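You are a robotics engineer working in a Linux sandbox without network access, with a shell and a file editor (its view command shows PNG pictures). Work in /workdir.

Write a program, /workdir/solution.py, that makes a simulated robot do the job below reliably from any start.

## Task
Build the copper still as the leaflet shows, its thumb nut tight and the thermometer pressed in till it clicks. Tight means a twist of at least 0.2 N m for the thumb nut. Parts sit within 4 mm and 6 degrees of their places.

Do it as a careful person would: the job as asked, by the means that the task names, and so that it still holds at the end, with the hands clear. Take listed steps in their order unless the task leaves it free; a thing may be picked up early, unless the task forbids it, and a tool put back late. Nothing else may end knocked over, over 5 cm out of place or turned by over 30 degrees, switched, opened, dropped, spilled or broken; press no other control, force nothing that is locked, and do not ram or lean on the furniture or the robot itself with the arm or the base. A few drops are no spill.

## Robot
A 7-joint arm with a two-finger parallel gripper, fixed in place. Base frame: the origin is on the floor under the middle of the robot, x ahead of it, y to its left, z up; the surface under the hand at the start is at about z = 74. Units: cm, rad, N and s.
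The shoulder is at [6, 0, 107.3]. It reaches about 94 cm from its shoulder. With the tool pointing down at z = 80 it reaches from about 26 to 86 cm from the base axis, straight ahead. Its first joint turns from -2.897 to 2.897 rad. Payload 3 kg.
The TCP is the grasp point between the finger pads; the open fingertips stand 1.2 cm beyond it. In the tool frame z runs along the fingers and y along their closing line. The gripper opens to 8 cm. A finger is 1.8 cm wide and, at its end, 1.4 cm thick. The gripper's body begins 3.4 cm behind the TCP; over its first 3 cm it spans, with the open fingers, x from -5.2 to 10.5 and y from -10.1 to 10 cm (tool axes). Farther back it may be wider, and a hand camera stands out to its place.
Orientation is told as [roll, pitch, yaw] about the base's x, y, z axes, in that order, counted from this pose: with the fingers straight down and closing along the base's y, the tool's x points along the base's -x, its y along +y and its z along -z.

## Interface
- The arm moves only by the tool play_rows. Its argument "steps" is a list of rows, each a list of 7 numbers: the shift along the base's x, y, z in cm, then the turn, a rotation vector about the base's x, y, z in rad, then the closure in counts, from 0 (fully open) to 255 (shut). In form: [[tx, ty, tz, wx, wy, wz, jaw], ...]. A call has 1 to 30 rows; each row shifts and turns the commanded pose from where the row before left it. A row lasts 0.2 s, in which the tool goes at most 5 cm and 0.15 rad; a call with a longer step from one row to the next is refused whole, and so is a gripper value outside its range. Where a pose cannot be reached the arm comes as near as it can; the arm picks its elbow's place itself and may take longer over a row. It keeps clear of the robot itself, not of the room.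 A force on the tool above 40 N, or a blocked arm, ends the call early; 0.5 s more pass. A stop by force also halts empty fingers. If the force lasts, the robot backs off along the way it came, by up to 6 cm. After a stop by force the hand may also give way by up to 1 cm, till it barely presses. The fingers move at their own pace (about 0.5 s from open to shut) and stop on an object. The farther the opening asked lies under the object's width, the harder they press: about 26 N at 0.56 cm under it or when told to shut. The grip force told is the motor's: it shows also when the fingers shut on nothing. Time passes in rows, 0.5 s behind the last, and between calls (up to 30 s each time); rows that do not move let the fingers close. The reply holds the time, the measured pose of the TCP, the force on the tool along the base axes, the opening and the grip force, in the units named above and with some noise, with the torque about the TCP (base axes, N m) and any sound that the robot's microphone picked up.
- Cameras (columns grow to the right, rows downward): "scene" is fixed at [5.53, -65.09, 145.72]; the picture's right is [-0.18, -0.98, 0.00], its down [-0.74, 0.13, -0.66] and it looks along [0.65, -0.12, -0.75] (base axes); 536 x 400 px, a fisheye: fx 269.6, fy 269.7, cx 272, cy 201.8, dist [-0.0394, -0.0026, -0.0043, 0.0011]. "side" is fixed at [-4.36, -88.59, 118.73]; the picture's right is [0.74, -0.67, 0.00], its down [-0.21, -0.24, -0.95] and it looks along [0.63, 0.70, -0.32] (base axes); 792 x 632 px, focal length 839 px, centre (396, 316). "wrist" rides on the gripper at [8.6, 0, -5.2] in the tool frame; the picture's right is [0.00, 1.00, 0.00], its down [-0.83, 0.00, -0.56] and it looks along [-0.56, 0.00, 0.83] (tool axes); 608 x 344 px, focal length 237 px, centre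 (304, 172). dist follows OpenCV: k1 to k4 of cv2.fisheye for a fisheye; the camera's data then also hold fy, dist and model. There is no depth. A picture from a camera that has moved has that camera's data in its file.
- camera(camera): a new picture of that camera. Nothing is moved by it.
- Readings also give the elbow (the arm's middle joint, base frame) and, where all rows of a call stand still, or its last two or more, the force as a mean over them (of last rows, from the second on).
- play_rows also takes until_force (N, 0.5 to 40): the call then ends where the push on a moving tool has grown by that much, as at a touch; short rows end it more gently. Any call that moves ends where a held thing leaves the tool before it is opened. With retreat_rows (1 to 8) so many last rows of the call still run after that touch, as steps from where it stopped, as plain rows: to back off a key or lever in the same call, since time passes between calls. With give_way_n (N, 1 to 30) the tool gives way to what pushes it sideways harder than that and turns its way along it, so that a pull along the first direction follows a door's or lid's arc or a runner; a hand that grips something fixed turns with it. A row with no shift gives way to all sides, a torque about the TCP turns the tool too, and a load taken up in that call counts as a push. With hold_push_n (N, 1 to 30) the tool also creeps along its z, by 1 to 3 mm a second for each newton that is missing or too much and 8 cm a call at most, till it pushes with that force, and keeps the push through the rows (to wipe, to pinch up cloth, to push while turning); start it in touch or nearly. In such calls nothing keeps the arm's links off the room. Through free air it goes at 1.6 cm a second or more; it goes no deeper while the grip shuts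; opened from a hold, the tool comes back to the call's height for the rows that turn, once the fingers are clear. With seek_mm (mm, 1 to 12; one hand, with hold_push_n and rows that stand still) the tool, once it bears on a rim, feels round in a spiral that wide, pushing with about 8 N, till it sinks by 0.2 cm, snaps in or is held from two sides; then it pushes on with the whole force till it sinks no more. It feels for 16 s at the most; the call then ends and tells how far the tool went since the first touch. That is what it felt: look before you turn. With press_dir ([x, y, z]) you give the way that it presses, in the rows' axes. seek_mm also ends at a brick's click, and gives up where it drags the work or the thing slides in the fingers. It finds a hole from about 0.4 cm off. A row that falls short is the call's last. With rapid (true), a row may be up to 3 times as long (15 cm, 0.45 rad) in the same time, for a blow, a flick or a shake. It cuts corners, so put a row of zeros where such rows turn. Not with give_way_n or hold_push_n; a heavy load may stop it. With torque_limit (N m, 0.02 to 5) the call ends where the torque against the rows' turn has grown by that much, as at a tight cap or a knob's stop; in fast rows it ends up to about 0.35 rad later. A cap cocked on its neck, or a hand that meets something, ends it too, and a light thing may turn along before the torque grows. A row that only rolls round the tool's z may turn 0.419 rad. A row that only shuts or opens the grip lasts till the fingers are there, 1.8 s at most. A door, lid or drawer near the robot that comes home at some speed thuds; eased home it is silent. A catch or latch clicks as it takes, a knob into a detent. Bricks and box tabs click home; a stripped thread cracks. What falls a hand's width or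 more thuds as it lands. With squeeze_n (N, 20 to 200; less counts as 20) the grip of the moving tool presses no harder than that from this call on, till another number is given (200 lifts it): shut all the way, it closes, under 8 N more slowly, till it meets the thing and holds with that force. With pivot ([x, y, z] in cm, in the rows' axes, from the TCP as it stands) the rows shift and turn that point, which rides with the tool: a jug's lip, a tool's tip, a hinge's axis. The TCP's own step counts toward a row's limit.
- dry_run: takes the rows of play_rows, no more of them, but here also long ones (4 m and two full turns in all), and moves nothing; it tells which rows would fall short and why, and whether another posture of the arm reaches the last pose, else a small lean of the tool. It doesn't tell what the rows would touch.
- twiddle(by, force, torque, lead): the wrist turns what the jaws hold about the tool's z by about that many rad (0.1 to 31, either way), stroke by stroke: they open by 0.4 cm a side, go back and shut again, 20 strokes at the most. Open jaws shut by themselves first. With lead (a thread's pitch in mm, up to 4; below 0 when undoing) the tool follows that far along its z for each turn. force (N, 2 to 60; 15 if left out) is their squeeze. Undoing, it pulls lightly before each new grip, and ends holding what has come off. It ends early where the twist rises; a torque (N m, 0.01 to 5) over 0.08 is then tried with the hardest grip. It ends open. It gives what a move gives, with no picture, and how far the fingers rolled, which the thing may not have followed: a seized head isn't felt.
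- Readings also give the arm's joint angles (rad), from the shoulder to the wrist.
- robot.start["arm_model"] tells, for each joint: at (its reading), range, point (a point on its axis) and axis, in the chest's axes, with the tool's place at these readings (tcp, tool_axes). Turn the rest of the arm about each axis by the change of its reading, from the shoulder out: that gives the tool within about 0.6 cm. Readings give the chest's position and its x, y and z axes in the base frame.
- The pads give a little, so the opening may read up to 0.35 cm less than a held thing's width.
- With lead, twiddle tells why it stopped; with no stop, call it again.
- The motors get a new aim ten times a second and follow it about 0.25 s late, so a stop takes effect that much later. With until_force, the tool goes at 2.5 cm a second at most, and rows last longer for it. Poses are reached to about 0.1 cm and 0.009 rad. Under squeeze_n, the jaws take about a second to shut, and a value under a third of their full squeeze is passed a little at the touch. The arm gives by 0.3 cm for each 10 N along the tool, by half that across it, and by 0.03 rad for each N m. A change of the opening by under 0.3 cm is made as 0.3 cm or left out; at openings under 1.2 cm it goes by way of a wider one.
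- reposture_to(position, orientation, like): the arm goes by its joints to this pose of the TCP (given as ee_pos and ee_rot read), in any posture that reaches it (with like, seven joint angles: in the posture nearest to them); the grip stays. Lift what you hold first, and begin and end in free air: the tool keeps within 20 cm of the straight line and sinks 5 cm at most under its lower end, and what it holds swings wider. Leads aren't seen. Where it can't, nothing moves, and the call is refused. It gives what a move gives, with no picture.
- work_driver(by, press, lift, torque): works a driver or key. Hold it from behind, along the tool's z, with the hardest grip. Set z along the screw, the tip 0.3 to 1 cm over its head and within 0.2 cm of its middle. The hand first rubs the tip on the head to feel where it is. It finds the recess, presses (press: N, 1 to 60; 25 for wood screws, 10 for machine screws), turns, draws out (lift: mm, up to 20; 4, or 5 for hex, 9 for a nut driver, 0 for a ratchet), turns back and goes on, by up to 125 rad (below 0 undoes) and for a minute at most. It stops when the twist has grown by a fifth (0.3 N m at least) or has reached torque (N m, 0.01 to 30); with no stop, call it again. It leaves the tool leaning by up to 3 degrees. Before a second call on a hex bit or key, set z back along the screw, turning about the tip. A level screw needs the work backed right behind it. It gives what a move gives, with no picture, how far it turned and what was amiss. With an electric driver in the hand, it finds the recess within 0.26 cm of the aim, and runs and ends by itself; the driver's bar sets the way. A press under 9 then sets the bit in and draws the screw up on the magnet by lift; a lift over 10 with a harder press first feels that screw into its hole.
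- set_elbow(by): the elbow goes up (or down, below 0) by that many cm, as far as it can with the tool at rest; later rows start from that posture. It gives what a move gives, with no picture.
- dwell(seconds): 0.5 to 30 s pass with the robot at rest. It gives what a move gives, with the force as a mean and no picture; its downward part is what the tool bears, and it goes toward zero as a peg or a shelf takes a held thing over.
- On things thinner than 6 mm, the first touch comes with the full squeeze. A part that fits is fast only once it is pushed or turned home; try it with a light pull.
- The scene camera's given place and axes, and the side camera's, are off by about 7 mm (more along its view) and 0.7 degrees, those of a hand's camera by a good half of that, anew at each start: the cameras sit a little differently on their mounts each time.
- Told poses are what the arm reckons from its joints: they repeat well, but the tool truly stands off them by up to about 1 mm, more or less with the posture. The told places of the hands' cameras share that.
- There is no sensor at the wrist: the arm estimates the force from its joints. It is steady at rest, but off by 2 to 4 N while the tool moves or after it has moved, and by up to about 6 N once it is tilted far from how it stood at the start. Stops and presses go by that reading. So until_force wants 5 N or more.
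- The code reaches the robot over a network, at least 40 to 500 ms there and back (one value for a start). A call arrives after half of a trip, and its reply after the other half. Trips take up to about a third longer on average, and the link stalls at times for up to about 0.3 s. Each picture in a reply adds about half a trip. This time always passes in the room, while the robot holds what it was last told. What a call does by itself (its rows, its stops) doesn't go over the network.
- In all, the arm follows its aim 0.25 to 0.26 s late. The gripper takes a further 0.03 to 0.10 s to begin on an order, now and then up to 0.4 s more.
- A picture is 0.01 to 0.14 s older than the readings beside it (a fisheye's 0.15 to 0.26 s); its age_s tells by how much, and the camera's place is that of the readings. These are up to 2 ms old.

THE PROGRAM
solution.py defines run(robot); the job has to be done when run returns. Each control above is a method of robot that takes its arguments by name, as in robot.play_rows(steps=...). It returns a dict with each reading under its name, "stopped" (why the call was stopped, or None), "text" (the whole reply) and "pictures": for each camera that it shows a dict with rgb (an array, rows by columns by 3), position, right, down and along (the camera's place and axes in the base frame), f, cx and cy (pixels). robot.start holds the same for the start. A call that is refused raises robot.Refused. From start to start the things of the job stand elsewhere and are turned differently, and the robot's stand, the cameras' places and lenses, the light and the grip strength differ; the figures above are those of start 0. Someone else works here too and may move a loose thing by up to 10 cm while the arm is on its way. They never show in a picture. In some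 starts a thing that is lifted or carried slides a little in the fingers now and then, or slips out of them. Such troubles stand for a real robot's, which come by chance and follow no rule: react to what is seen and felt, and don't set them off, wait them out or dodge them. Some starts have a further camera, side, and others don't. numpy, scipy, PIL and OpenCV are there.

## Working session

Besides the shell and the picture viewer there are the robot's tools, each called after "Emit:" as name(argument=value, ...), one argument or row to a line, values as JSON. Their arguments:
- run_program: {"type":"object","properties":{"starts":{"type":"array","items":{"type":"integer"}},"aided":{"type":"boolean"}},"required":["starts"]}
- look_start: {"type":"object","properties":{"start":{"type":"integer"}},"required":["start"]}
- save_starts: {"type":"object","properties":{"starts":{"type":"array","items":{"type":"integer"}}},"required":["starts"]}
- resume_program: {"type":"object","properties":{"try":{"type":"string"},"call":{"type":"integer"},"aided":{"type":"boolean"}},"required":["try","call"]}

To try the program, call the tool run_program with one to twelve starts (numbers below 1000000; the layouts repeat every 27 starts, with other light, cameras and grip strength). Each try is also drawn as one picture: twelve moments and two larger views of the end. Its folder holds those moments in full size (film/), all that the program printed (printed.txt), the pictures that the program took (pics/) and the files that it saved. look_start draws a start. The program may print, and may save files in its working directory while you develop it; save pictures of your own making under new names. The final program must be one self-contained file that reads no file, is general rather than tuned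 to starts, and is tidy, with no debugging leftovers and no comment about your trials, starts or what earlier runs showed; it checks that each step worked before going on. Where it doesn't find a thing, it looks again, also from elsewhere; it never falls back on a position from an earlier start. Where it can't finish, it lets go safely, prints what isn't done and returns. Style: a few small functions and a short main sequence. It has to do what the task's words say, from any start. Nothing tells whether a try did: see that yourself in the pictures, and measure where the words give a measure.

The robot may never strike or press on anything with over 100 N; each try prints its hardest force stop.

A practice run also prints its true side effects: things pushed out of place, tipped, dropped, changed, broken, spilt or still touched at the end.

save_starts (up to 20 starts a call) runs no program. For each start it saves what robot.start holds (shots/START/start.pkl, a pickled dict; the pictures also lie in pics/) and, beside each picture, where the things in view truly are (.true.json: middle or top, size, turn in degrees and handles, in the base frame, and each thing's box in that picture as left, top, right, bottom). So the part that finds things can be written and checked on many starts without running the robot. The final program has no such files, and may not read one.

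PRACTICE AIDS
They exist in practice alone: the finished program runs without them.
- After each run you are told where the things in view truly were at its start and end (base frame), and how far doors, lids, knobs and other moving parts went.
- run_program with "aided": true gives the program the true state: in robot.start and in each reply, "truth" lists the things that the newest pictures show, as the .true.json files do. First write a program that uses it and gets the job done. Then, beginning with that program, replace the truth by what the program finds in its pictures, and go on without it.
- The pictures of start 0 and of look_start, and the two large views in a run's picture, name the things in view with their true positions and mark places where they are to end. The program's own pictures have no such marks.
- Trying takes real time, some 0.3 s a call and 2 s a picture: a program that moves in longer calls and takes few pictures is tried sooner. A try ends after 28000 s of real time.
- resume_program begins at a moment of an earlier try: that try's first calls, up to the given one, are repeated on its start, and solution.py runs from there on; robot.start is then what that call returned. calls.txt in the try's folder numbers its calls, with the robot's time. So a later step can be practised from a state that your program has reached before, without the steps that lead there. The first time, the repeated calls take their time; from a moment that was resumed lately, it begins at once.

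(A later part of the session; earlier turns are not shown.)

Emit:
run_program(
  starts=[0,9,14,19],
  aided=true,
)

```text
start 0: the program ran to its end; ended at 604 s after 416 calls; force stops 0; side effects: none; picture: runs/015_start0/film.png
truly, at the start (base frame, cm): spirit burner middle [69.8, 34.0, 75.7], turned -166.0 degrees; stove ring middle [42.6, 26.8, 76.5], turned 94.0 degrees; boiler pot middle [72.4, 12.3, 77.7], turned -88.0 degrees; seal ring middle [42.2, 8.7, 74.7], turned 59.0 degrees; herb column middle [67.3, 23.7, 77.0], turned 119.0 degrees; lavender basket middle [70.8, -1.4, 77.1], turned -99.0 degrees; onion head middle [79.3, -12.1, 77.9], turned 104.0 degrees; receiver bottle middle [49.2, -44.5, 77.9], turned -117.0 degrees; cooler bracket middle [64.9, -48.5, 76.4], turned -91.0 degrees; cooler jacket middle [50.9, -52.0, 79.9], turned 176.0 degrees; cooling coil middle [82.8, -44.6, 80.6], turned 76.0 degrees; swan neck middle [80.5, -27.8, 76.7], turned -180.0 degrees; thumb nut middle [54.0, -32.6, 74.8], turned 5.0 degrees; thermometer middle [62.6, -40.4, 77.7], turned -91.0 degrees
truly, at the end (base frame, cm): spirit burner middle [71.5, 34.9, 75.7], turned -161.0 degrees; stove ring middle [42.6, 26.8, 76.5], turned 94.0 degrees; boiler pot middle [72.2, 12.1, 77.8], turned -93.0 degrees; seal ring middle [42.2, 8.7, 74.7], turned 59.0 degrees; herb column middle [67.3, 23.5, 77.0], turned 119.0 degrees; lavender basket middle [76.0, 3.8, 77.1], turned -98.0 degrees; onion head middle [73.3, -19.1, 77.9], turned 91.0 degrees; receiver bottle middle [49.1, -44.6, 77.9], turned -116.0 degrees; cooler bracket middle [64.9, -48.5, 76.4], turned -91.0 degrees; cooler jacket middle [50.9, -52.0, 79.9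], turned 176.0 degrees; cooling coil middle [82.8, -44.5, 80.6], turned 75.0 degrees; swan neck middle [80.5, -27.8, 76.7], turned -180.0 degrees; thumb nut middle [54.0, -32.6, 74.8], turned 5.0 degrees; thermometer middle [62.6, -40.4, 77.7], turned -91.0 degrees; still leaflet middle [93.1, 33.2, 87.3], turned -90.0 degrees; still base middle [56.5, -10.0, 80.6], turned -90.0 degrees
truly, parts that move: dial turns from 0 (shut) to 355 (open) degrees: 0 at the start, 0 to 0 on the way, 0 at the end
burner ok [(4, [-0.1, 0.0, 0.4], 0), (7, [-0.0, -0.0, 0.4], 0)]
burner ok []
burner ok []
burner DROP leg 2 t 3.4 h 2.9 ([71.5, 34.9, 75.7], [74.0, 77.3], -161.0, 0) [69.8 34. ]
column ok []
basket ok []
head DROP leg 6 t 12.1 h 15.6 ([73.3, -19.2, 77.9], [74.0, 81.8], 92.0, 0) [ 79.3 -12.1]
pot ok []
burner ok [(7, [0.1, 0.0, 0.4], 0)]
bottle ok []
coil ok []
column ok []
basket ok []
head ok []
pot ok []

start 9: the program ran to its end; ended at 547 s after 422 calls; force stops 0; side effects: none; picture: runs/015_start9/film.png
truly, at the start (base frame, cm): spirit burner middle [38.2, 21.0, 75.7], turned 102.0 degrees; stove ring middle [56.4, 33.4, 76.5], turned -98.0 degrees; boiler pot middle [68.8, 29.3, 77.7], turned -95.0 degrees; seal ring middle [69.9, 50.9, 74.7], turned -22.0 degrees; herb column middle [45.7, 52.4, 77.0], turned 134.0 degrees; lavender basket middle [54.7, 44.6, 77.1], turned -2.0 degrees; onion head middle [30.7, 40.4, 77.9], turned -15.0 degrees; receiver bottle middle [31.4, 3.4, 77.9], turned -177.0 degrees; cooler bracket middle [61.2, -35.2, 76.4], turned -103.0 degrees; cooler jacket middle [67.4, 5.8, 79.9], turned 12.0 degrees; cooling coil middle [35.5, -36.7, 80.6], turned -167.0 degrees; swan neck middle [43.9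, -25.4, 76.7], turned 166.0 degrees; thumb nut middle [76.2, -8.4, 74.8], turned -10.0 degrees; thermometer middle [60.7, -26.8, 77.7], turned -103.0 degrees; still base middle [51.5, 5.0, 80.6], turned -90.0 degrees
truly, at the end (base frame, cm): spirit burner middle [30.3, 21.9, 75.7], turned 108.0 degrees; stove ring middle [56.4, 33.3, 76.5], turned -98.0 degrees; boiler pot middle [68.7, 29.3, 77.8], turned -95.0 degrees; seal ring middle [69.9, 50.9, 74.7], turned -22.0 degrees; herb column middle [45.7, 52.4, 77.0], turned 134.0 degrees; lavender basket middle [35.9, 49.8, 76.2], turned 150.0 degrees; onion head middle [30.7, 40.2, 77.9], turned -16.0 degrees; receiver bottle middle [31.4, 3.4, 77.9], turned -176.0 degrees; cooler bracket middle [61.2, -35.2, 76.4], turned -103.0 degrees; cooler jacket middle [67.4, 5.8, 79.9], turned 12.0 degrees; cooling coil middle [35.4, -36.7, 80.6], turned -167.0 degrees; swan neck middle [43.9, -25.4, 76.7], turned 166.0 degrees; thumb nut middle [76.2, -8.4, 74.8], turned -10.0 degrees; thermometer middle [60.7, -26.8, 77.7], turned -103.0 degrees; still leaflet middle [86.9, 48.3, 87.3], turned -88.0 degrees; still base middle [51.5, 5.0, 80.6], turned -90.0 degrees
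truly, parts that move: dial turns from 0 (shut) to 355 (open) degrees: 0 at the start, 0 to 0 on the way, 0 at the end
burner ok []
  repose [-0.225, 0.04, 0.915, 2.92, -0.141, 0.194, 0.098]
burner ok []
burner ok []
burner ok []
column ok []
basket ok []
head ok []
pot ok []
burner DROP leg 4 t 6.1 h 15.0 ([30.3, 21.9, 75.7], [74.0, 77.3], 108.0, 0) [31.  22.4]
bottle ok []
coil ok []
column ok []
basket DROP leg 5 t 7.1 h 15.1 ([35.9, 49.8, 76.2], [73.7, 78.7], 150.0, 90) [54.7 44.6]
head ok []
pot ok []

start 14: the program ran to its end; ended at 523 s after 418 calls; force stops 2, the hardest at 40 N; side effects: none; picture: runs/015_start14/film.png
truly, at the start (base frame, cm): spirit burner middle [39.7, 41.8, 75.7], turned -11.0 degrees; stove ring middle [64.2, 28.8, 76.5], turned -94.0 degrees; boiler pot middle [74.4, 16.7, 77.7], turned -171.0 degrees; seal ring middle [40.9, 30.9, 74.7], turned -160.0 degrees; herb column middle [57.3, 52.1, 77.0], turned 78.0 degrees; lavender basket middle [55.1, 29.8, 77.1], turned -165.0 degrees; onion head middle [67.0, 42.4, 77.9], turned 66.0 degrees; receiver bottle middle [53.0, -26.5, 77.9], turned 38.0 degrees; cooler bracket middle [65.2, -35.9, 76.4], turned -91.0 degrees; cooler jacket middle [45.4, -19.5, 79.9], turned 178.0 degrees; cooling coil middle [54.0, -16.0, 80.6], turned 123.0 degrees; swan neck middle [73.6, -3.4, 76.7], turned 108.0 degrees; thumb nut middle [85.1, -11.0, 74.8], turned 125.0 degrees; thermometer middle [62.9, -27.8, 77.7], turned -91.0 degrees; still base middle [56.5, 5.0, 80.6], turned -90.0 degrees; parts board middle [67.7, -29.4, 75.7], turned -91.0 degrees
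truly, at the end (base frame, cm): spirit burner middle [39.9, 42.0, 75.7], turned -12.0 degrees; stove ring middle [64.2, 28.8, 76.5], turned -94.0 degrees; boiler pot middle [73.9, 15.3, 77.8], turned 157.0 degrees; seal ring middle [40.9, 30.9, 74.7], turned -160.0 degrees; herb column middle [57.3, 52.1, 77.0], turned 78.0 degrees; lavender basket middle [55.1, 29.8, 77.1], turned -165.0 degrees; onion head middle [67.1, 42.3, 77.9], turned 68.0 degrees; receiver bottle middle [52.9, -26.5, 77.9], turned 38.0 degrees; cooler bracket middle [65.2, -35.9, 76.4], turned -91.0 degrees; cooler jacket middle [45.4, -19.5, 79.9], turned 178.0 degrees; cooling coil middle [54.0, -16.1, 80.6], turned 123.0 degrees; swan neck middle [73.6, -3.4, 76.7], turned 108.0 degrees; thumb nut middle [85.1, -11.0, 74.8], turned 125.0 degrees; thermometer middle [62.9, -27.8, 77.7], turned -91.0 degrees; still base middle [56.5, 5.0, 80.6], turned -90.0 degrees; still leaflet middle [85.8, 46.3, 87.3], turned -85.0 degrees
truly, parts that move: dial turns from 0 (shut) to 355 (open) degrees: 0 at the start, 0 to 0 on the way, 0 at the end
burner ok []
  repose [0.021, 0.618, 0.834, 2.206, -0.798, 0.656, 0.543]
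burner ok []
burner ok []
burner ok [(1, [-0.3, -0.0, 0.0], 0), (4, [-0.3, -0.1, 0.0], 0), (7, [-0.3, 0.0, 0.5], 0)]
column ok []
basket ok []
  [call 208 play_rows stopped: stopped in row 1: the force on the tool passed its limit at 40 N (the readings are from after the stop); the commanded pose is now the measured one ]
head ok []
pot DROP leg 1 t 2.3 h 2.5 ([74.4, 16.8, 77.8], [74.0, 81.5], -171.0, 0) [74.4 16.7]
burner ok [(1, [-0.3, -0.1, -0.1], 0), (4, [-0.3, -0.0, -0.0], 0), (7, [-0.3, -0.0, 0.0], 0)]
bottle ok []
coil ok []
column ok []
basket ok []
  [call 382 play_rows stopped: stopped in row 1: the force on the tool passed its limit at 40 N (the readings are from after the stop); the commanded pose is now the measured one ]
head ok []
pot DROP leg 4 t 5.4 h 13.6 ([73.9, 15.3, 77.8], [74.0, 81.5], 157.0, 0) [74.4 16.8]

start 19: the program ran to its end; ended at 470 s after 424 calls; force stops 0; side effects: none; picture: runs/015_start19/film.png
truly, at the start (base frame, cm): spirit burner middle [59.0, 34.9, 75.7], turned 36.0 degrees; stove ring middle [57.9, 13.1, 76.5], turned 158.0 degrees; boiler pot middle [72.4, -1.9, 77.7], turned 46.0 degrees; seal ring middle [40.2, 16.8, 74.7], turned -103.0 degrees; herb column middle [34.3, 30.0, 77.0], turned -84.0 degrees; lavender basket middle [65.2, 24.2, 77.1], turned 1.0 degrees; onion head middle [70.3, 35.0, 77.9], turned -15.0 degrees; receiver bottle middle [79.4, -14.3, 77.9], turned 7.0 degrees; cooler bracket middle [59.1, -44.3, 76.4], turned -97.0 degrees; cooler jacket middle [76.2, -34.2, 79.9], turned -99.0 degrees; cooling coil middle [69.9, -19.0, 80.6], turned 171.0 degrees; swan neck middle [45.9, -48.6, 76.7], turned -105.0 degrees; thumb nut middle [59.3, -54.0, 74.8], turned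 156.0 degrees; thermometer middle [57.7, -36.0, 77.7], turned -97.0 degrees; still base middle [51.5, -10.0, 80.6], turned -90.0 degrees; parts board middle [62.3, -38.2, 75.7], turned -97.0 degrees
truly, at the end (base frame, cm): spirit burner middle [59.8, 36.4, 75.7], turned 33.0 degrees; stove ring middle [57.9, 13.1, 76.5], turned 158.0 degrees; boiler pot middle [72.4, -1.9, 77.8], turned 45.0 degrees; seal ring middle [40.2, 16.8, 74.7], turned -103.0 degrees; herb column middle [42.0, 26.5, 77.0], turned -83.0 degrees; lavender basket middle [65.2, 24.2, 77.1], turned -3.0 degrees; onion head middle [70.3, 34.8, 77.9], turned -15.0 degrees; receiver bottle middle [79.5, -14.3, 77.9], turned 7.0 degrees; cooler bracket middle [59.1, -44.3, 76.4], turned -97.0 degrees; cooler jacket middle [76.2, -34.2, 79.9], turned -99.0 degrees; cooling coil middle [70.0, -19.1, 80.6], turned 171.0 degrees; swan neck middle [45.9, -48.6, 76.7], turned -105.0 degrees; thumb nut middle [59.3, -54.0, 74.8], turned 156.0 degrees; thermometer middle [57.7, -36.0, 77.7], turned -97.0 degrees; still base middle [51.5, -10.0, 80.6], turned -90.0 degrees; still leaflet middle [87.4, 32.0, 87.3], turned -90.0 degrees
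burner ok []
burner ok []
burner DROP leg 4 t 4.5 h 14.9 ([59.9, 36.3, 75.7], [74.0, 77.3], 34.0, 0) [59.  34.9]
burner ok []
column ok []
  repose [-0.363, 0.225, 0.932, 2.569, -0.403, 0.466, 0.288]
basket ok [(7, [-0.0, -0.1, 0.6], 0)]
head ok []
pot ok []
burner ok []
bottle ok []
coil ok []
column ok []
basket ok []
head ok []
pot ok []
```

```bash
cd /workdir && ls -la . src dev && cat src/a_geom.py
```

```text
.:
total 72
drwxr-xr-x  8 agent agent  4096 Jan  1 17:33 .
drwxr-xr-x 22 root  root   4096 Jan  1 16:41 ..
drwxr-xr-x  3 agent agent  4096 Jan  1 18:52 dev
drwxr-xr-x  2 agent agent  4096 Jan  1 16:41 pics
drwxr-xr-x 36 agent agent  4096 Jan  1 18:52 runs
drwxr-xr-x 42 agent agent  4096 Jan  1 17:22 shots
-rw-r--r--  1 agent agent 36883 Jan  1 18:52 solution.py
drwxr-xr-x  2 agent agent  4096 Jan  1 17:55 src
drwxr-xr-x  3 agent agent  4096 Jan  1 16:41 start0

dev:
total 212
drwxr-xr-x 3 agent agent   4096 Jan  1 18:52 .
drwxr-xr-x 8 agent agent   4096 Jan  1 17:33 ..
-rw-r--r-- 1 agent agent 107710 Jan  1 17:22 allT.pkl
-rw-r--r-- 1 agent agent    190 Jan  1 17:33 base.py
-rw-r--r-- 1 agent agent   1239 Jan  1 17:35 calbase.py
-rw-r--r-- 1 agent agent    979 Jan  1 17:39 calbase2.py
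-rw-r--r-- 1 agent agent    506 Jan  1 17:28 crops.py
-rw-r--r-- 1 agent agent   1378 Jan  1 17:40 fitparts.py
-rw-r--r-- 1 agent agent   1179 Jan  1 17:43 handchk.py
-rw-r--r-- 1 agent agent   3404 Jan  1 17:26 lib0.py
-rw-r--r-- 1 agent agent    412 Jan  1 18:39 mk.py
-rw-r--r-- 1 agent agent    792 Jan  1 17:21 mont.py
-rw-r--r-- 1 agent agent    762 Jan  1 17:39 mounts.pkl
-rw-r--r-- 1 agent agent   3524 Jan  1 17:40 parts0.py
-rw-r--r-- 1 agent agent   1297 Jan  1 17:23 plot.py
-rw-r--r-- 1 agent agent   1817 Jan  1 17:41 rect.py
-rw-r--r-- 1 agent agent   2912 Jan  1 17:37 sfit.py
-rw-r--r-- 1 agent agent    375 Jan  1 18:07 show.py
-rw-r--r-- 1 agent agent    502 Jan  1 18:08 spy.py
-rw-r--r-- 1 agent agent    998 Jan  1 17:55 t_plan.py
-rw-r--r-- 1 agent agent   1024 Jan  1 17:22 tab.py
-rw-r--r-- 1 agent agent    647 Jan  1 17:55 truth.py
drwxr-xr-x 2 agent agent   4096 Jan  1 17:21 v
-rw-r--r-- 1 agent agent   2993 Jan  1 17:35 view0.py
-rw-r--r-- 1 agent agent   2311 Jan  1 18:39 x1.py
-rw-r--r-- 1 agent agent   3826 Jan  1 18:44 x2.py
-rw-r--r-- 1 agent agent   1787 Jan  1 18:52 x3.py

src:
total 44
drwxr-xr-x 2 agent agent  4096 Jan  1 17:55 .
drwxr-xr-x 8 agent agent  4096 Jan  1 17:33 ..
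-rw-r--r-- 1 agent agent  9416 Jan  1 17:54 a_geom.py
-rw-r--r-- 1 agent agent  4956 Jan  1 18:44 b_kit.py
-rw-r--r-- 1 agent agent 10928 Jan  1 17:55 d_plan.py
-rw-r--r-- 1 agent agent  2472 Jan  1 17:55 e_arm.py
"""Builds the copper still as its leaflet shows. Lengths are in cm, angles in rad, forces in N."""
from dataclasses import dataclass
from functools import cached_property
from itertools import product

import cv2
import numpy as np
from scipy import ndimage
from scipy.spatial.transform import Rotation

UP = np.array([0.0, 0.0, 1.0])


# ------------------------------------------------------------------ geometry

def unit(v):
    v = np.asarray(v, float)
    return v / (np.linalg.norm(v, axis=-1, keepdims=True) + 1e-12)


def rot(vector):
    return cv2.Rodrigues(np.asarray(vector, float))[0]


def rotvec(matrix):
    return Rotation.from_matrix(matrix).as_rotvec()


def pose(position=(0, 0, 0), turn=(0, 0, 0)):
    """A 4 x 4 pose from a position and a rotation (vector or matrix)."""
    result = np.eye(4)
    result[:3, :3] = turn if np.ndim(turn) == 2 else rot(turn)
    result[:3, 3] = position
    return result


def inverse(frame):
    return pose(-frame[:3, :3].T @ frame[:3, 3], frame[:3, :3].T)


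def carry(frame, points):
    return np.asarray(points, float) @ frame[:3, :3].T + frame[:3, 3]


def shifted(frame, by):
    return pose(frame[:3, 3] + by, frame[:3, :3])


def turned(frame, vector, about=None):
    """The pose turned by a rotation vector (base axes) about a point, by default its origin."""
    about = frame[:3, 3] if about is None else np.asarray(about)
    return pose(about, vector) @ shifted(frame, -about)


def yaw_of(frame):
    return np.arctan2(frame[1, 0], frame[0, 0])


def tilt_of(frame):
    return np.arccos(np.clip(frame[2, 2], -1, 1))


def heading(angle):
    return np.stack([np.cos(angle), np.sin(angle), np.zeros_like(angle)], -1)


def wrapped(angle):
    return (angle + np.pi) % (2 * np.pi) - np.pi


def grid(*axes):
    return np.stack(np.meshgrid(*axes, indexing="ij"), -1).reshape(-1, len(axes))


def along(a, b, spacing):
    """Evenly spread points between a and b, without the ends."""
    a, b = np.asarray(a, float), np.asarray(b, float)
    count = max(1, int(round(np.linalg.norm(b - a) / spacing)))
    return a + (np.arange(count)[:, None] + 0.5) / count * (b - a)


# ------------------------------------------------------------------ solids
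# Each solid tells its signed distance from points, and its edges (points, tangents) for an eye.

class Lathe:
    """A closed (radius, height) outline, anticlockwise, turned about an upright axis.
    A third number marks a corner that shows as a circle."""
    CELL = 0.04

    def __init__(self, colour, outline, at=(0, 0), sides=True):
        self.colour, self.sides, self.at = colour, sides, np.array([*at, 0.0])
        self.marked = [len(corner) > 2 for corner in outline]
        self.outline = np.array([corner[:2] for corner in outline], float)
        radius, (low, high) = self.outline[:, 0].max(), np.sort(self.outline[:, 1])[[0, -1]]
        self.bounds = self.at + [[-radius, -radius, low], [radius, radius, high]]
        self.origin = np.array([0, low - 1])
        grid = np.zeros((int((high - low + 2) / self.CELL), int((radius + 1) / self.CELL)), np.uint8)
        cv2.fillPoly(grid, [np.int32(np.round((self.outline - self.origin) / self.CELL * 16))], 1, shift=4)
        inside, outside = (ndimage.distance_transform_edt(g) for g in (grid, 1 - grid))
        self.field = (outside - inside + grid) * self.CELL

    def distance(self, points):
        points = points - self.at
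        cell = np.stack([points[..., 2] - self.origin[1], np.hypot(points[..., 0], points[..., 1])], -1) / self.CELL
        index = np.clip(np.rint(cell), 0, np.array(self.field.shape) - 1).astype(int)
        near, beyond = self.field[index[..., 0], index[..., 1]], np.abs(cell - index) * self.CELL
        return near + np.where(near > 0.5, np.hypot(beyond[..., 0], beyond[..., 1]), 0)

    def edges(self, eye, spacing):
        eye = eye - self.at
        reach, bearing = np.hypot(eye[0], eye[1]) + 1e-6, np.arctan2(eye[1], eye[0])
        corners = self.outline
        steps = np.roll(corners, -1, 0) - corners
        normals = unit(steps[:, ::-1] * [1, -1])
        level = normals[:, 0] * corners[:, 0] + normals[:, 1] * (corners[:, 1] - eye[2])
        for i, (radius, height) in enumerate(corners):
            if radius > 0:
                angles = along([0], [2 * np.pi], min(0.4, spacing / radius))[:, 0]
                facing = [normals[k, 0] * reach * np.cos(angles) > level[k] for k in (i - 1, i)]
                angles = bearing + angles[self.marked[i] | (self.sides & (facing[0] != facing[1]))]
                yield self.at + radius * heading(angles) + height * UP, heading(angles + np.pi / 2)
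            if self.sides and abs(level[i]) < normals[i, 0] * reach:
                for sign in (-1, 1):
                    plane = np.stack([heading(bearing + sign * np.arccos(level[i] / normals[i, 0] / reach)), UP])
                    points = along(corners[i], corners[i] + steps[i], spacing) @ plane
                    yield self.at + points, np.tile(unit(steps[i]) @ plane, (len(points), 1))


class Block:
    """A box between two corners; its lowest edges are left out where they lie in shadow."""

    def __init__(self, colour, low, high, foot=False):
        self.colour, self.foot, self.bounds = colour, foot, np.array([low, high], float)

    def distance(self, points):
        beyond = np.maximum(self.bounds[0] - points, points - self.bounds[1])
        return np.linalg.norm(np.maximum(beyond, 0), axis=-1) + np.minimum(beyond.max(-1), 0)

    def edges(self, eye, spacing):
        for axis, corner in product(range(3), product((0, 1), repeat=3)):
            if corner[axis] == 0 and (axis == 2 or corner[2] or self.foot):
                start = self.bounds[corner, range(3)]
                step = np.eye(3)[axis] * (self.bounds[1] - self.bounds[0])
                points = along(start, start + step, spacing)
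                yield points, np.tile(unit(step), (len(points), 1))


class Pipe:
    """A round tube along a path."""

    def __init__(self, colour, radius, path):
        self.colour, self.radius, self.path = colour, radius, np.array(path, float)
        self.bounds = np.array([self.path.min(0) - radius, self.path.max(0) + radius])

    def distance(self, points):
        gaps = []
        for a, b in zip(self.path, self.path[1:]):
            share = np.clip((points - a) @ (b - a) / np.sum((b - a) ** 2), 0, 1)
            gaps.append(np.linalg.norm(points - a - share[..., None] * (b - a), axis=-1))
        return np.min(gaps, 0) - self.radius

    def edges(self, eye, spacing):
        for a, b in zip(self.path, self.path[1:]):
            points = along(a, b, spacing)
            side = self.radius * unit(np.cross(b - a, eye - a))
            yield np.vstack([points + side, points - side]), np.tile(unit(b - a), (2 * len(points), 1))


class Shape:
    """A rigid thing made of solids, with the rims (x, y, z, radius) of its holes."""

    def __init__(self, *solids, rims=(), spacing=0.25):
        self.solids, self.rims, self.spacing = solids, rims, spacing
        corners = np.vstack([solid.bounds for solid in solids])
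        self.bounds = np.array([corners.min(0), corners.max(0)])
        self.middle = self.bounds.mean(0)
        self.radius = np.linalg.norm(self.bounds[1] - self.middle)
        self.aspects = {}

    @cached_property
    def cloud(self):
        """Points spread over the surface."""
        step = 2.2 * self.spacing
        points = grid(*(np.arange(low - step / 2, high + step, step) for low, high in self.bounds.T))
        points = points[np.abs(self.distance(points) - 0.3 * step) < 0.6 * step]
        slope = unit(np.stack([self.distance(points + e) - self.distance(points - e) for e in 0.1 * np.eye(3)], 1))
        return np.float32(points - slope * self.distance(points)[:, None])

    def distance(self, points):
        return np.min([solid.distance(points) for solid in self.solids], 0)

    def hides(self, points, eye, depth=-0.02):
        """Whether the way from each point to the eye leads through this shape."""
        rays = unit(eye - points)
        nearest = np.sum((self.middle - points) * rays, 1)
        close = np.linalg.norm(points + rays * nearest[:, None] - self.middle, axis=1) < self.radius
        active, gone = np.flatnonzero(close), np.maximum(nearest - self.radius, 0.08)
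        end = np.minimum(nearest + self.radius, np.linalg.norm(eye - points, axis=1))
        hidden = np.zeros(len(points), bool)
        while len(active):
            gap = self.distance(points[active] + rays[active] * gone[active, None])
            hidden[active] = gap < depth
            gone[active] += np.maximum(0.7 * (gap - depth), 0.1)
            active = active[~hidden[active] & (gone[active] < end[active])]
        return hidden

    def edges(self, eye, coarse=1.0):
        """Points and tangents of the edges that show from the eye, all in the shape's own axes."""
        spacing = self.spacing * coarse
        found = [edge for solid in self.solids for edge in solid.edges(eye, spacing)]
        for *centre, radius in self.rims:
            angles = along([0], [2 * np.pi], min(0.4, spacing / radius))[:, 0]
            found.append((centre + radius * heading(angles), heading(angles + np.pi / 2)))
        points, tangents = (np.vstack(column) for column in zip(*found))
        shown = ~self.hides(points, eye)
        return points[shown], tangents[shown]
```

```bash
cd /workdir && cat src/b_kit.py src/d_plan.py src/e_arm.py
```

```text
# ------------------------------------------------------------------ the kit

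TABLE = 74.0


@dataclass
class Part:
    """A part's shape (origin under its foot), where it is held, and its seat in the axes of what it sits on."""
    shape: Shape
    on: str = None
    seat: tuple = (0, 0, 0)
    depth: float = 0.0          # how far it goes down into or over its seat
    grip: tuple = (0, 0, 0)
    width: float = 0.0
    round: bool = True


def spigot(x):
    return Lathe("brass", [(0, 0), (.4, 0), (.6, .4), (.6, 1.1), (1.03, 1.1), (1.03, 1.65), (0, 1.65)], (x, 0))


KIT = {
    "base": Part(Shape(
        Block("dark", [-14, -7.5, 0], [14, 7.5, 1.8]), Block("dark", [5.93, 2.67, 1.8], [8.07, 6.74, 11.3]),
        Lathe("brass", [(2.13, 1.8), (3.64, 1.8), (3.64, 2.3, 1), (2.13, 2.3, 1)], (-7, -1.2)),
        Lathe("brass", [(1.7, 1.8), (2.29, 1.8), (2.29, 2.85, 1), (1.7, 2.85, 1)], (7, -1.2)),
        Lathe("steel", [(0, 11.3), (.29, 11.3), (.29, 13.2), (0, 13.2)], (7, 3.8)),
        Lathe("steel", [(0, 11.3), (.23, 11.3), (.23, 12.4), (0, 12.4)], (7, 6)), spacing=0.3), round=False),
    "board": Part(Shape(
        Block("wood", [-10.5, -7.5, 0], [10.5, 7.5, .6]), Block("wood", [-10, -6.8, .6], [0, -.8, 3.4]),
        Block("wood", [-9.5, 3, .6], [9.5, 6.6, 2.6]), spacing=0.35), round=False),
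    "leaflet": Part(Shape(Block("white", [-21.3, 0, -.3], [21.3, 30.7, 0], True), spacing=0.7), round=False),
    "burner": Part(Shape(Lathe("brass", [
        (0, 0), (1.85, 0), (1.96, .15), (1.95, 2.26, 1), (.85, 2.65), (.85, 2.9), (.35, 3.1), (.3, 3.3), (0, 3.3)])),
        "base", (-7, -1.2, 1.8), 0.5, (0, 0, 2.05), 3.95),
    "stove": Part(Shape(
        Lathe("dark", [(3.38, 3.9), (4.24, 3.88), (4.15, 5), (3.4, 4.94)]),
        Lathe("dark", [(3.9, 0), (4.18, 0), (4.24, 1.22), (3.77, 1.21)])),
        "base", (-7, -1.2, 1.8), 3.5, (0, 3.8, 4.6), 0.85),
    "pot": Part(Shape(Lathe("copper", [
        (0, 0), (3.23, 0), (4.39, 1), (4.83, 2), (4.94, 3), (4.72, 4), (3.93, 5), (3.06, 5.8), (2.38, 6.2),
        (2.44, 7.1), (2.81, 7.24), (2.88, 7.5, 1), (2.07, 7.5, 1), (2.05, 1), (0, 1)])),
        "stove", (0, 0, 4.4), 0.6, (0, 0, 7.5), 5.7),
    "seal": Part(Shape(Lathe("white", [(1.86, 0), (2, 0), (2, .9), (2.82, .9), (2.82, 1.4, 1), (1.79, 1.4, 1)])),
        "pot", (0, 0, 6.7), 0.8, (0, 2.3, 1.75), 1.05),
    "column": Part(Shape(Lathe("copper", [
        (1.4, 0), (1.65, 0), (1.65, 1), (2.56, 1.2), (2.61, 5.5), (2.77, 5.53), (2.78, 5.96), (2.37, 6, 1),
        (2.3, 1.4), (1.4, 1.2)])),
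        "seal", (0, 0, .2), 1.2, (0, 0, 5.6), 5.55),
    "basket": Part(Shape(
        Lathe("purple", [(0, 0), (2.14, 0), (2.2, 2.79), (2.09, 2.95, 1), (0, 2.8)]),
        Lathe("steel", [(0, 2.8), (.3, 2.8), (.3, 4.8), (.68, 4.8), (.68, 6.2), (0, 6.2)])),
        "column", (0, 0, 1.6), 4.4, (0, 0, 6.0), 1.35),
    "head": Part(Shape(Lathe("copper", [
        (0, 0), (2.08, 0), (2.22, .9), (2.77, 1.2), (3.5, 2.1), (3.66, 2.9), (3.37, 3.8), (2.42, 4.8), (1.25, 5.6),
        (1.08, 6), (1.09, 7.8, 1), (.73, 7.8, 1), (.65, 6), (0, 6)])),
        "column", (0, 0, 4.8), 3.0, (0, 0, 7.2), 2.15),
    "bottle": Part(Shape(Lathe("amber", [
        (0, 0), (1.33, 0), (1.54, .2), (1.59, 5.19), (1.28, 5.87), (.98, 6.28), (.86, 7.9), (0, 7.9)])),
        "base", (7, -1.2, 1.8), 1.1, (0, 0, 7.5), 1.8),
    "bracket": Part(Shape(Block("steel", [-2.4, -5.4, 0], [2.4, 5.4, .8], True),
                          rims=[(0, -2.75, .8, 1.65), (0, 2.25, .8, .32), (0, 4.45, .8, .32)]),
        "base", (7, 1.55, 11.3), 1.8, (0, 0, .7), 4.8, False),
    "nut": Part(Shape(Lathe("brass", [(.3, 0), (.8, 0), (.8, .4), (1.33, .4), (1.33, 1.6, 1), (.3, 1.6, 1)])),
        "base", (7, 3.8, 12.1), 1.1, (0, 0, 1.55), 2.65),
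    "jacket": Part(Shape(Lathe("copper", [
        (0, 0), (.35, 0), (.35, 1.4), (1.6, 1.4), (1.6, 2.4), (2.76, 2.29), (2.79, 11.3), (2.92, 11.4),
        (2.92, 11.77), (2.57, 11.8, 1), (2.5, 2.8), (0, 2.8)])),
        "bracket", (0, -2.75, -1.4), 2.2, (0, 0, 11.4), 5.85),
    "coil": Part(Shape(
        Lathe("copper", [(0, 0), (2.39, 0), (2.39, .4), (2.18, .5), (2.18, 7.3), (0, 7.3)]),
        Lathe("brass", [(2.15, 7.7), (2.41, 7.7), (2.41, 8.2), (2.15, 8.2)]),
        Lathe("brass", [(0, 10.5), (.5, 10.5), (1.08, 10.95), (1.08, 13.1, 1), (.66, 13.1, 1), (.6, 11.5), (0, 11.5)])),
        "jacket", (0, 0, 2.7), 9.1, (0, 0, 12.3), 2.15),
    "neck": Part(Shape(
        spigot(-7), spigot(7),
        Lathe("copper", [(0, 1.65), (.78, 1.65), (.78, 5.4, 1), (.33, 5.4, 1), (.3, 4), (0, 4)], (-7, 0)),
        Pipe("copper", .55, [(-7, 0, 2.9), (-4, 0, 4.4), (4.4, 0, 4.4), (6.2, 0, 4.1), (6.9, 0, 3.3), (7, 0, 1.6)])),
        "head", (7, 0, 6.5), 1.3, (0, 0, 4.4), 1.1, False),
    "thermometer": Part(Shape(Lathe("white", [(0, 0), (.25, 0), (.25, 1.75), (1.56, 1.75), (1.56, 3, 1), (0, 3)])),
        "neck", (-7, 0, 4.2), 1.2, (0, 0, 2.9), 3.15),
}
STEPS = [name for name, part in KIT.items() if part.on]


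# ------------------------------------------------------------------ reach and room

SHOULDER = np.array([6.0, 0.0, 107.3])
DOWN = pose(turn=np.diag([-1.0, 1.0, -1.0]))
UPPER_ARM, FOREARM, FULL_STRETCH = 32.66, 39.28, 70.8
ROOMY = 4.0
BODY = np.float32([[[-2.3, -1, -5], [2.3, 10.2, -3.4]], [[-3.1, -1, -10.7], [3.1, 10.2, -5]],
                   [[-5.2, -1, -9], [0, 4, -4.4]], [[6.8, -1, -8.7], [10.8, 1.6, -4.3]],
                   [[0, -1, -10.7], [7, 0.9, -6.5]], [[-8, -1, -15], [4.5, 8, -10.7]]])


def fingers(opening):
    """Boxes round one finger, in the tool's axes. Like BODY they stand for both sides of the hand."""
    return np.float32([[[-0.9, 0, -0.6], [0.9, 1.4, 1.2]], [[-1, 0, -2], [1, 2.1, -0.6]],
                       [[-1.1, 0, -3.4], [1.1, 2.8, -2]]]) + np.float32([0, opening / 2, 0])


def box_distance(boxes, points):
    x, y, z = points[..., 0], np.abs(points[..., 1]), points[..., 2]
    squares = [sum(np.square(value - np.clip(value, low, high)) for value, low, high in zip((x, y, z), *box))
               for box in boxes]
    return np.sqrt(np.min(squares, 0))


class Posture:
    """How the arm stands, elbow up, for an array of tool poses."""

    def __init__(self, tools):
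        ahead = tools[:, :3, 2]
        self.hub = tools[:, :3, 3] - 20.7 * ahead
        self.across = unit(np.cross(UP, self.hub - SHOULDER))
        for _ in range(4):
            out = unit(np.cross(ahead, self.across))
            self.wrist = self.hub - 8.8 * out
            span = self.wrist - SHOULDER
            self.stretch = length = np.linalg.norm(span, axis=1)
            bearing, rise = np.arctan2(span[:, 1], span[:, 0]), np.arcsin(span[:, 2] / length)
            upper, fore = (np.arccos(np.clip((a * a + length ** 2 - b * b) / (2 * a * length), -1, 1))
                           for a, b in ((UPPER_ARM, FOREARM), (FOREARM, UPPER_ARM)))
            lift, dip = rise + upper, rise - fore - 0.212
            forward = np.cos(dip)[:, None] * heading(bearing) + np.sin(dip)[:, None] * UP
            side, hinge = heading(bearing + np.pi / 2), np.cross(forward, ahead)
            self.across = unit(hinge * np.sign(np.sum(hinge * side, 1))[:, None] + 0.15 * side)
        self.elbow = SHOULDER + UPPER_ARM * (np.cos(lift)[:, None] * heading(bearing) + np.sin(lift)[:, None] * UP)
        roll = angle_about(ahead, out, -tools[:, :3, 0])
        self.joints = np.stack([bearing, 1.315 - lift, 0 * lift, lift + 0.255 - dip,
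                                angle_about(forward, side, self.across), angle_about(self.across, forward, ahead),
                                wrapped(roll + 0.785) - 0.785], 1)
        self.reachable = ((length < FULL_STRETCH) & (length > 24) & (self.joints[:, 5] > -0.45)
                          & (np.abs(self.joints[:, 6] + 0.785) < 2.6))

    def links(self):
        """The arm behind the hand as capsules: two ends and a radius."""
        return [(self.elbow, self.wrist, 7.0), (self.wrist - 7 * self.across, self.wrist + 7 * self.across, 5.5),
                (self.hub, self.hub, 7.0)]


def angle_about(axis, a, b):
    return np.arctan2(np.sum(np.cross(a, b) * axis, -1), np.sum(a * b, -1))


def gaps(tools, opening, places, load=None):
    """Free room by tool pose, by thing (the table and wall last) and by mover: fingers, the rest of the arm,
    and the load, which is a part's name with its pose in the tool's axes."""
    result = np.full((len(tools), len(places) + 1, 3), ROOMY)
    turns, origins = np.float32(tools[:, :3, :3]), np.float32(tools[:, None, :3, 3])
    links = Posture(tools).links()
    for k, (name, place) in enumerate(places.items()):
        shape = KIT[name].shape
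        cloud, middle = np.float32(carry(place, shape.cloud)), np.float32(carry(place, shape.middle))
        centres = ((middle - origins) @ turns)[:, 0]
        for mover, boxes in enumerate((fingers(opening), BODY)):
            near = box_distance(boxes, centres) < shape.radius + ROOMY
            result[near, k, mover] = box_distance(boxes, (cloud - origins[near]) @ turns[near]).min(1, initial=ROOMY)
        for a, b, radius in links:
            near = np.minimum(a[:, 2], b[:, 2]) - radius < cloud[:, 2].max() + ROOMY
            offsets, line = cloud[::5] - a[near, None], (b - a)[near, None]
            share = np.clip(np.sum(offsets * line, -1) / (np.sum(line * line, -1) + 1e-6), 0, 1)
            gap = np.linalg.norm(offsets - share[..., None] * line, axis=-1).min(1, initial=np.inf) - radius
            result[near, k, 1] = np.minimum(result[near, k, 1], gap)
        if load:
            held, frames = KIT[load[0]].shape, inverse(place) @ tools @ load[1]
            near = shape.distance(frames[:, :3, :3] @ held.middle + frames[:, :3, 3]) < held.radius + ROOMY
            points = held.cloud[::2] @ frames[near, :3, :3].transpose(0, 2, 1) + frames[near, None, :3, 3]
            result[near, k, 2] = shape.distance(points).min(1, initial=ROOMY)
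    outlines = [corners_of(fingers(opening)), corners_of(BODY)]
    if load:
        outlines.append(carry(load[1], KIT[load[0]].shape.cloud[::2]))
    for mover, outline in enumerate(outlines):
        points = outline @ turns.transpose(0, 2, 1) + origins
        room = points[..., 2] - TABLE
        if "leaflet" in places:
            room = np.minimum(room, 17 - (points - places["leaflet"][:3, 3]) @ np.cross(UP, places["leaflet"][:3, 0]))
        result[:, -1, mover] = room.min(1, initial=ROOMY)
    return result


def corners_of(boxes):
    return np.vstack([grid(box[:, 0], box[1, 1] * np.array([-1, 1]), box[:, 2]) for box in boxes])


def polar(tool):
    """A tool pose as bearing, radius and height about the shoulder, spin against the bearing, and lean."""
    x, y = tool[:2, 3] - SHOULDER[:2]
    level = (tool @ DOWN)[:3, :3]
    bearing, yaw = np.arctan2(y, x), 2 * np.arctan2(*Rotation.from_matrix(level).as_quat()[2:])
    lean = rotvec(rot(-yaw * UP) @ level)
    return np.array([bearing, np.hypot(x, y), tool[2, 3], wrapped(yaw - bearing - 0.785) + 0.785, *lean[:2]])


def from_polar(bearing, radius, height, spin=0.0, roll=0.0, pitch=0.0):
    position = SHOULDER * [1, 1, 0] + radius * heading(bearing) + height * UP
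    return pose(position, (bearing + spin) * UP) @ pose(turn=(roll, pitch, 0)) @ DOWN


def arch(start, goal, height):
    """Tool poses up to a height, round the shoulder and down again, drawn in where the arm is too short."""
    a, b = polar(start), polar(goal)
    knots = [a, *(np.where(np.arange(6) == 2, max(height, end[2]), end) for end in (a, b)), b]
    path = [a]
    for first, second in zip(knots, knots[1:]):
        change = np.abs(second - first)
        count = max(np.linalg.norm(change[:3] * [max(a[1], b[1]), 1, 1]) / 3,
                    np.hypot(change[0] + change[3], np.hypot(*change[4:])) / 0.13)
        path.extend(np.linspace(first, second, int(np.ceil(count)) + 1)[1:])
    path = np.array(path)
    excess = Posture(np.array([from_polar(*values) for values in path])).stretch - FULL_STRETCH
    path[:, 1] -= 1.1 * np.maximum(excess - max(excess[0], excess[-1], 0), 0)
    return np.array([from_polar(*values) for values in path])


def route(start, goal, opening, places, load=None):
    """The lowest arch between two tool poses that keeps well clear of everything, or None."""
    best, best_room = None, 0.5
    for height in np.arange(min(start[2, 3], goal[2, 3]), 128, 3.0):
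        path = arch(start, goal, height)
        room = gaps(path, opening, places, load).min((1, 2))
        aside = np.min([np.linalg.norm(path[:, :2, 3] - end[:2, 3], axis=1)
                        + 10 * np.linalg.norm(path[:, :3, 0] - end[:3, 0], axis=1) for end in (start, goal)], 0)
        least = np.min(room + np.maximum(2.5 - aside, 0) * (room > 0.1))
        if least > 2.5:
            return path
        if least > best_room:
            best, best_room = path, least
    return best


# ------------------------------------------------------------------ choice of grasps

def opening_for(name, margin=0.6):
    return min(8.0, KIT[name].width + 2 * margin)


def grasps(name):
    """Tool poses in the part's axes, each behind a cost that grows with its lean; the cheapest first."""
    part, found = KIT[name], []
    pitches = np.radians([0, 8, -8, 16, -16, 24, -24, 32, -32, 40, -40])
    rolls = pitches if name == "neck" else [0]
    shifts = {"bracket": [(0, y, 0) for y in (0, 1.5, 3)], "neck": [(x, 0, 0) for x in (0, -2.5, 2.5)]}
    turns = {"bracket": [np.pi / 2, -np.pi / 2], "neck": [0, np.pi]}
    for pitch, roll, shift, turn in product(pitches, rolls, shifts.get(name, [(0, 0, 0)]), turns.get(name, [0])):
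        higher = 0.9 * abs(np.sin(pitch)) + 1.2 * (np.cos(pitch) - 1)
        grasp = pose(np.add(part.grip, shift) + higher * UP, turn * UP) @ pose(turn=(roll, 0, 0))
        grasp = grasp @ pose(turn=(0, pitch, 0)) @ DOWN
        if box_distance(BODY, carry(inverse(grasp), part.shape.cloud)).min() > 0.5:
            lean = np.hypot(pitch, roll)
            found.append((12 * lean ** 2 + lean + 0.2 * np.linalg.norm(shift), grasp))
    return sorted(found, key=lambda entry: entry[0])


def stance(name, place, grasp, places):
    """The best way to stand at a part's place with this grasp: its cost and the part's pose, spun if it is round."""
    spins = np.radians(np.arange(0, 360, 15)) + np.arctan2(place[1, 3], place[0, 3] - SHOULDER[0]) - yaw_of(place)
    frames = np.array([place @ pose(turn=spin * UP) for spin in (spins if KIT[name].round else [0])])
    posture = Posture(frames @ grasp)
    cost = 0.1 * posture.joints[:, 6] ** 2 + posture.joints[:, 4] ** 2 + np.exp(posture.stretch - FULL_STRETCH)
    cost[~posture.reachable] = np.inf
    others = without(places, name)
    for lift in (0, 4, 9):
        alive = np.isfinite(cost)
        if alive.any():
            room = gaps(pose(lift * UP) @ frames[alive] @ grasp, opening_for(name), others)
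            tight = (room[..., 0] < 0.03) | (room[..., 1] < 0.3)
            crowding = 2 * np.exp(-room[..., 0] / 0.4) + 6 * np.exp(-room[..., 1] / 0.8) - 0.04
            cost[alive] += np.where(tight.any(1), np.inf, crowding.sum(1))
    return cost.min(), frames[cost.argmin()]


def without(places, *names):
    return {name: place for name, place in places.items() if name not in names}


def plan(name, goal, places):
    """The cheapest way to take a part to a goal: cost, grasp, and the part's spun poses at both ends."""
    best = (np.inf, None, None, None)
    for cost, grasp in grasps(name):
        if cost >= best[0]:
            break
        there, start = stance(name, places[name], grasp, places)
        if cost + there < best[0]:
            here, end = stance(name, goal, grasp, places)
            if cost + there + here < best[0]:
                best = (cost + there + here, grasp, start, end)
    return best


def seat_of(name, places):
    return places[KIT[name].on] @ pose(KIT[name].seat)


# ------------------------------------------------------------------ the arm

class Trouble(Exception):
    """A step went wrong; it may be tried again after a new look."""


class Arm:
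    def __init__(self, robot):
        self.robot, self.jaw = robot, 0
        self.note(robot.start)

    def note(self, reply):
        self.reply, self.width = reply, reply["gripper_width"]
        self.tool = pose(reply["ee_pos"], Rotation.from_euler("xyz", reply["ee_rot"]).as_matrix()) @ DOWN
        return reply

    def play(self, steps, **options):
        """Plays shifts and turns; False if something stopped them."""
        for first in range(0, len(steps), 30):
            rows = [[*map(float, step), self.jaw] for step in steps[first:first + 30]]
            if self.note(self.robot.play_rows(steps=rows, **options))["stopped"]:
                return False
        return True

    def follow(self, path, stride=3.5, swing=0.14, **options):
        """Goes through the tool poses in rows of at most a stride (cm) and a swing (rad)."""
        steps = []
        for a, b in zip([self.tool, *path], path):
            step = np.r_[b[:3, 3] - a[:3, 3], rotvec(b[:3, :3] @ a[:3, :3].T)]
            count = int(max(np.linalg.norm(step[:3]) / stride, np.linalg.norm(step[3:]) / swing)) + 1
            steps += [step / count] * count
        return self.play(steps, **options)

    def move(self, goal, stride=3.5, **options):
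        return self.follow([goal], stride, **options)

    def miss(self, goal):
        """How far the tool is from a pose, a turn counting as on a lever of 10 cm."""
        return (np.linalg.norm(goal[:3, 3] - self.tool[:3, 3])
                + 10 * np.linalg.norm(rotvec(goal[:3, :3] @ self.tool[:3, :3].T)))

    def settle(self, goal):
        """Goes to a pose near by and takes out what is left of the error."""
        for _ in range(3):
            if self.miss(goal) > 0.05:
                self.move(goal, 1.0, swing=0.05)

    def open(self, opening):
        self.jaw = int(np.clip(round(255 * (1 - opening / 8)), 0, 255))
        self.play([np.zeros(6)])

    def repose(self, goal):
        """Goes to a pose by the joints, into the posture with the elbow up."""
        turn = Rotation.from_matrix((goal @ DOWN)[:3, :3]).as_euler("xyz")
        self.note(self.robot.reposture_to(position=goal[:3, 3].tolist(), orientation=turn.tolist(),
                                          like=Posture(goal[None]).joints[0].tolist()))
```

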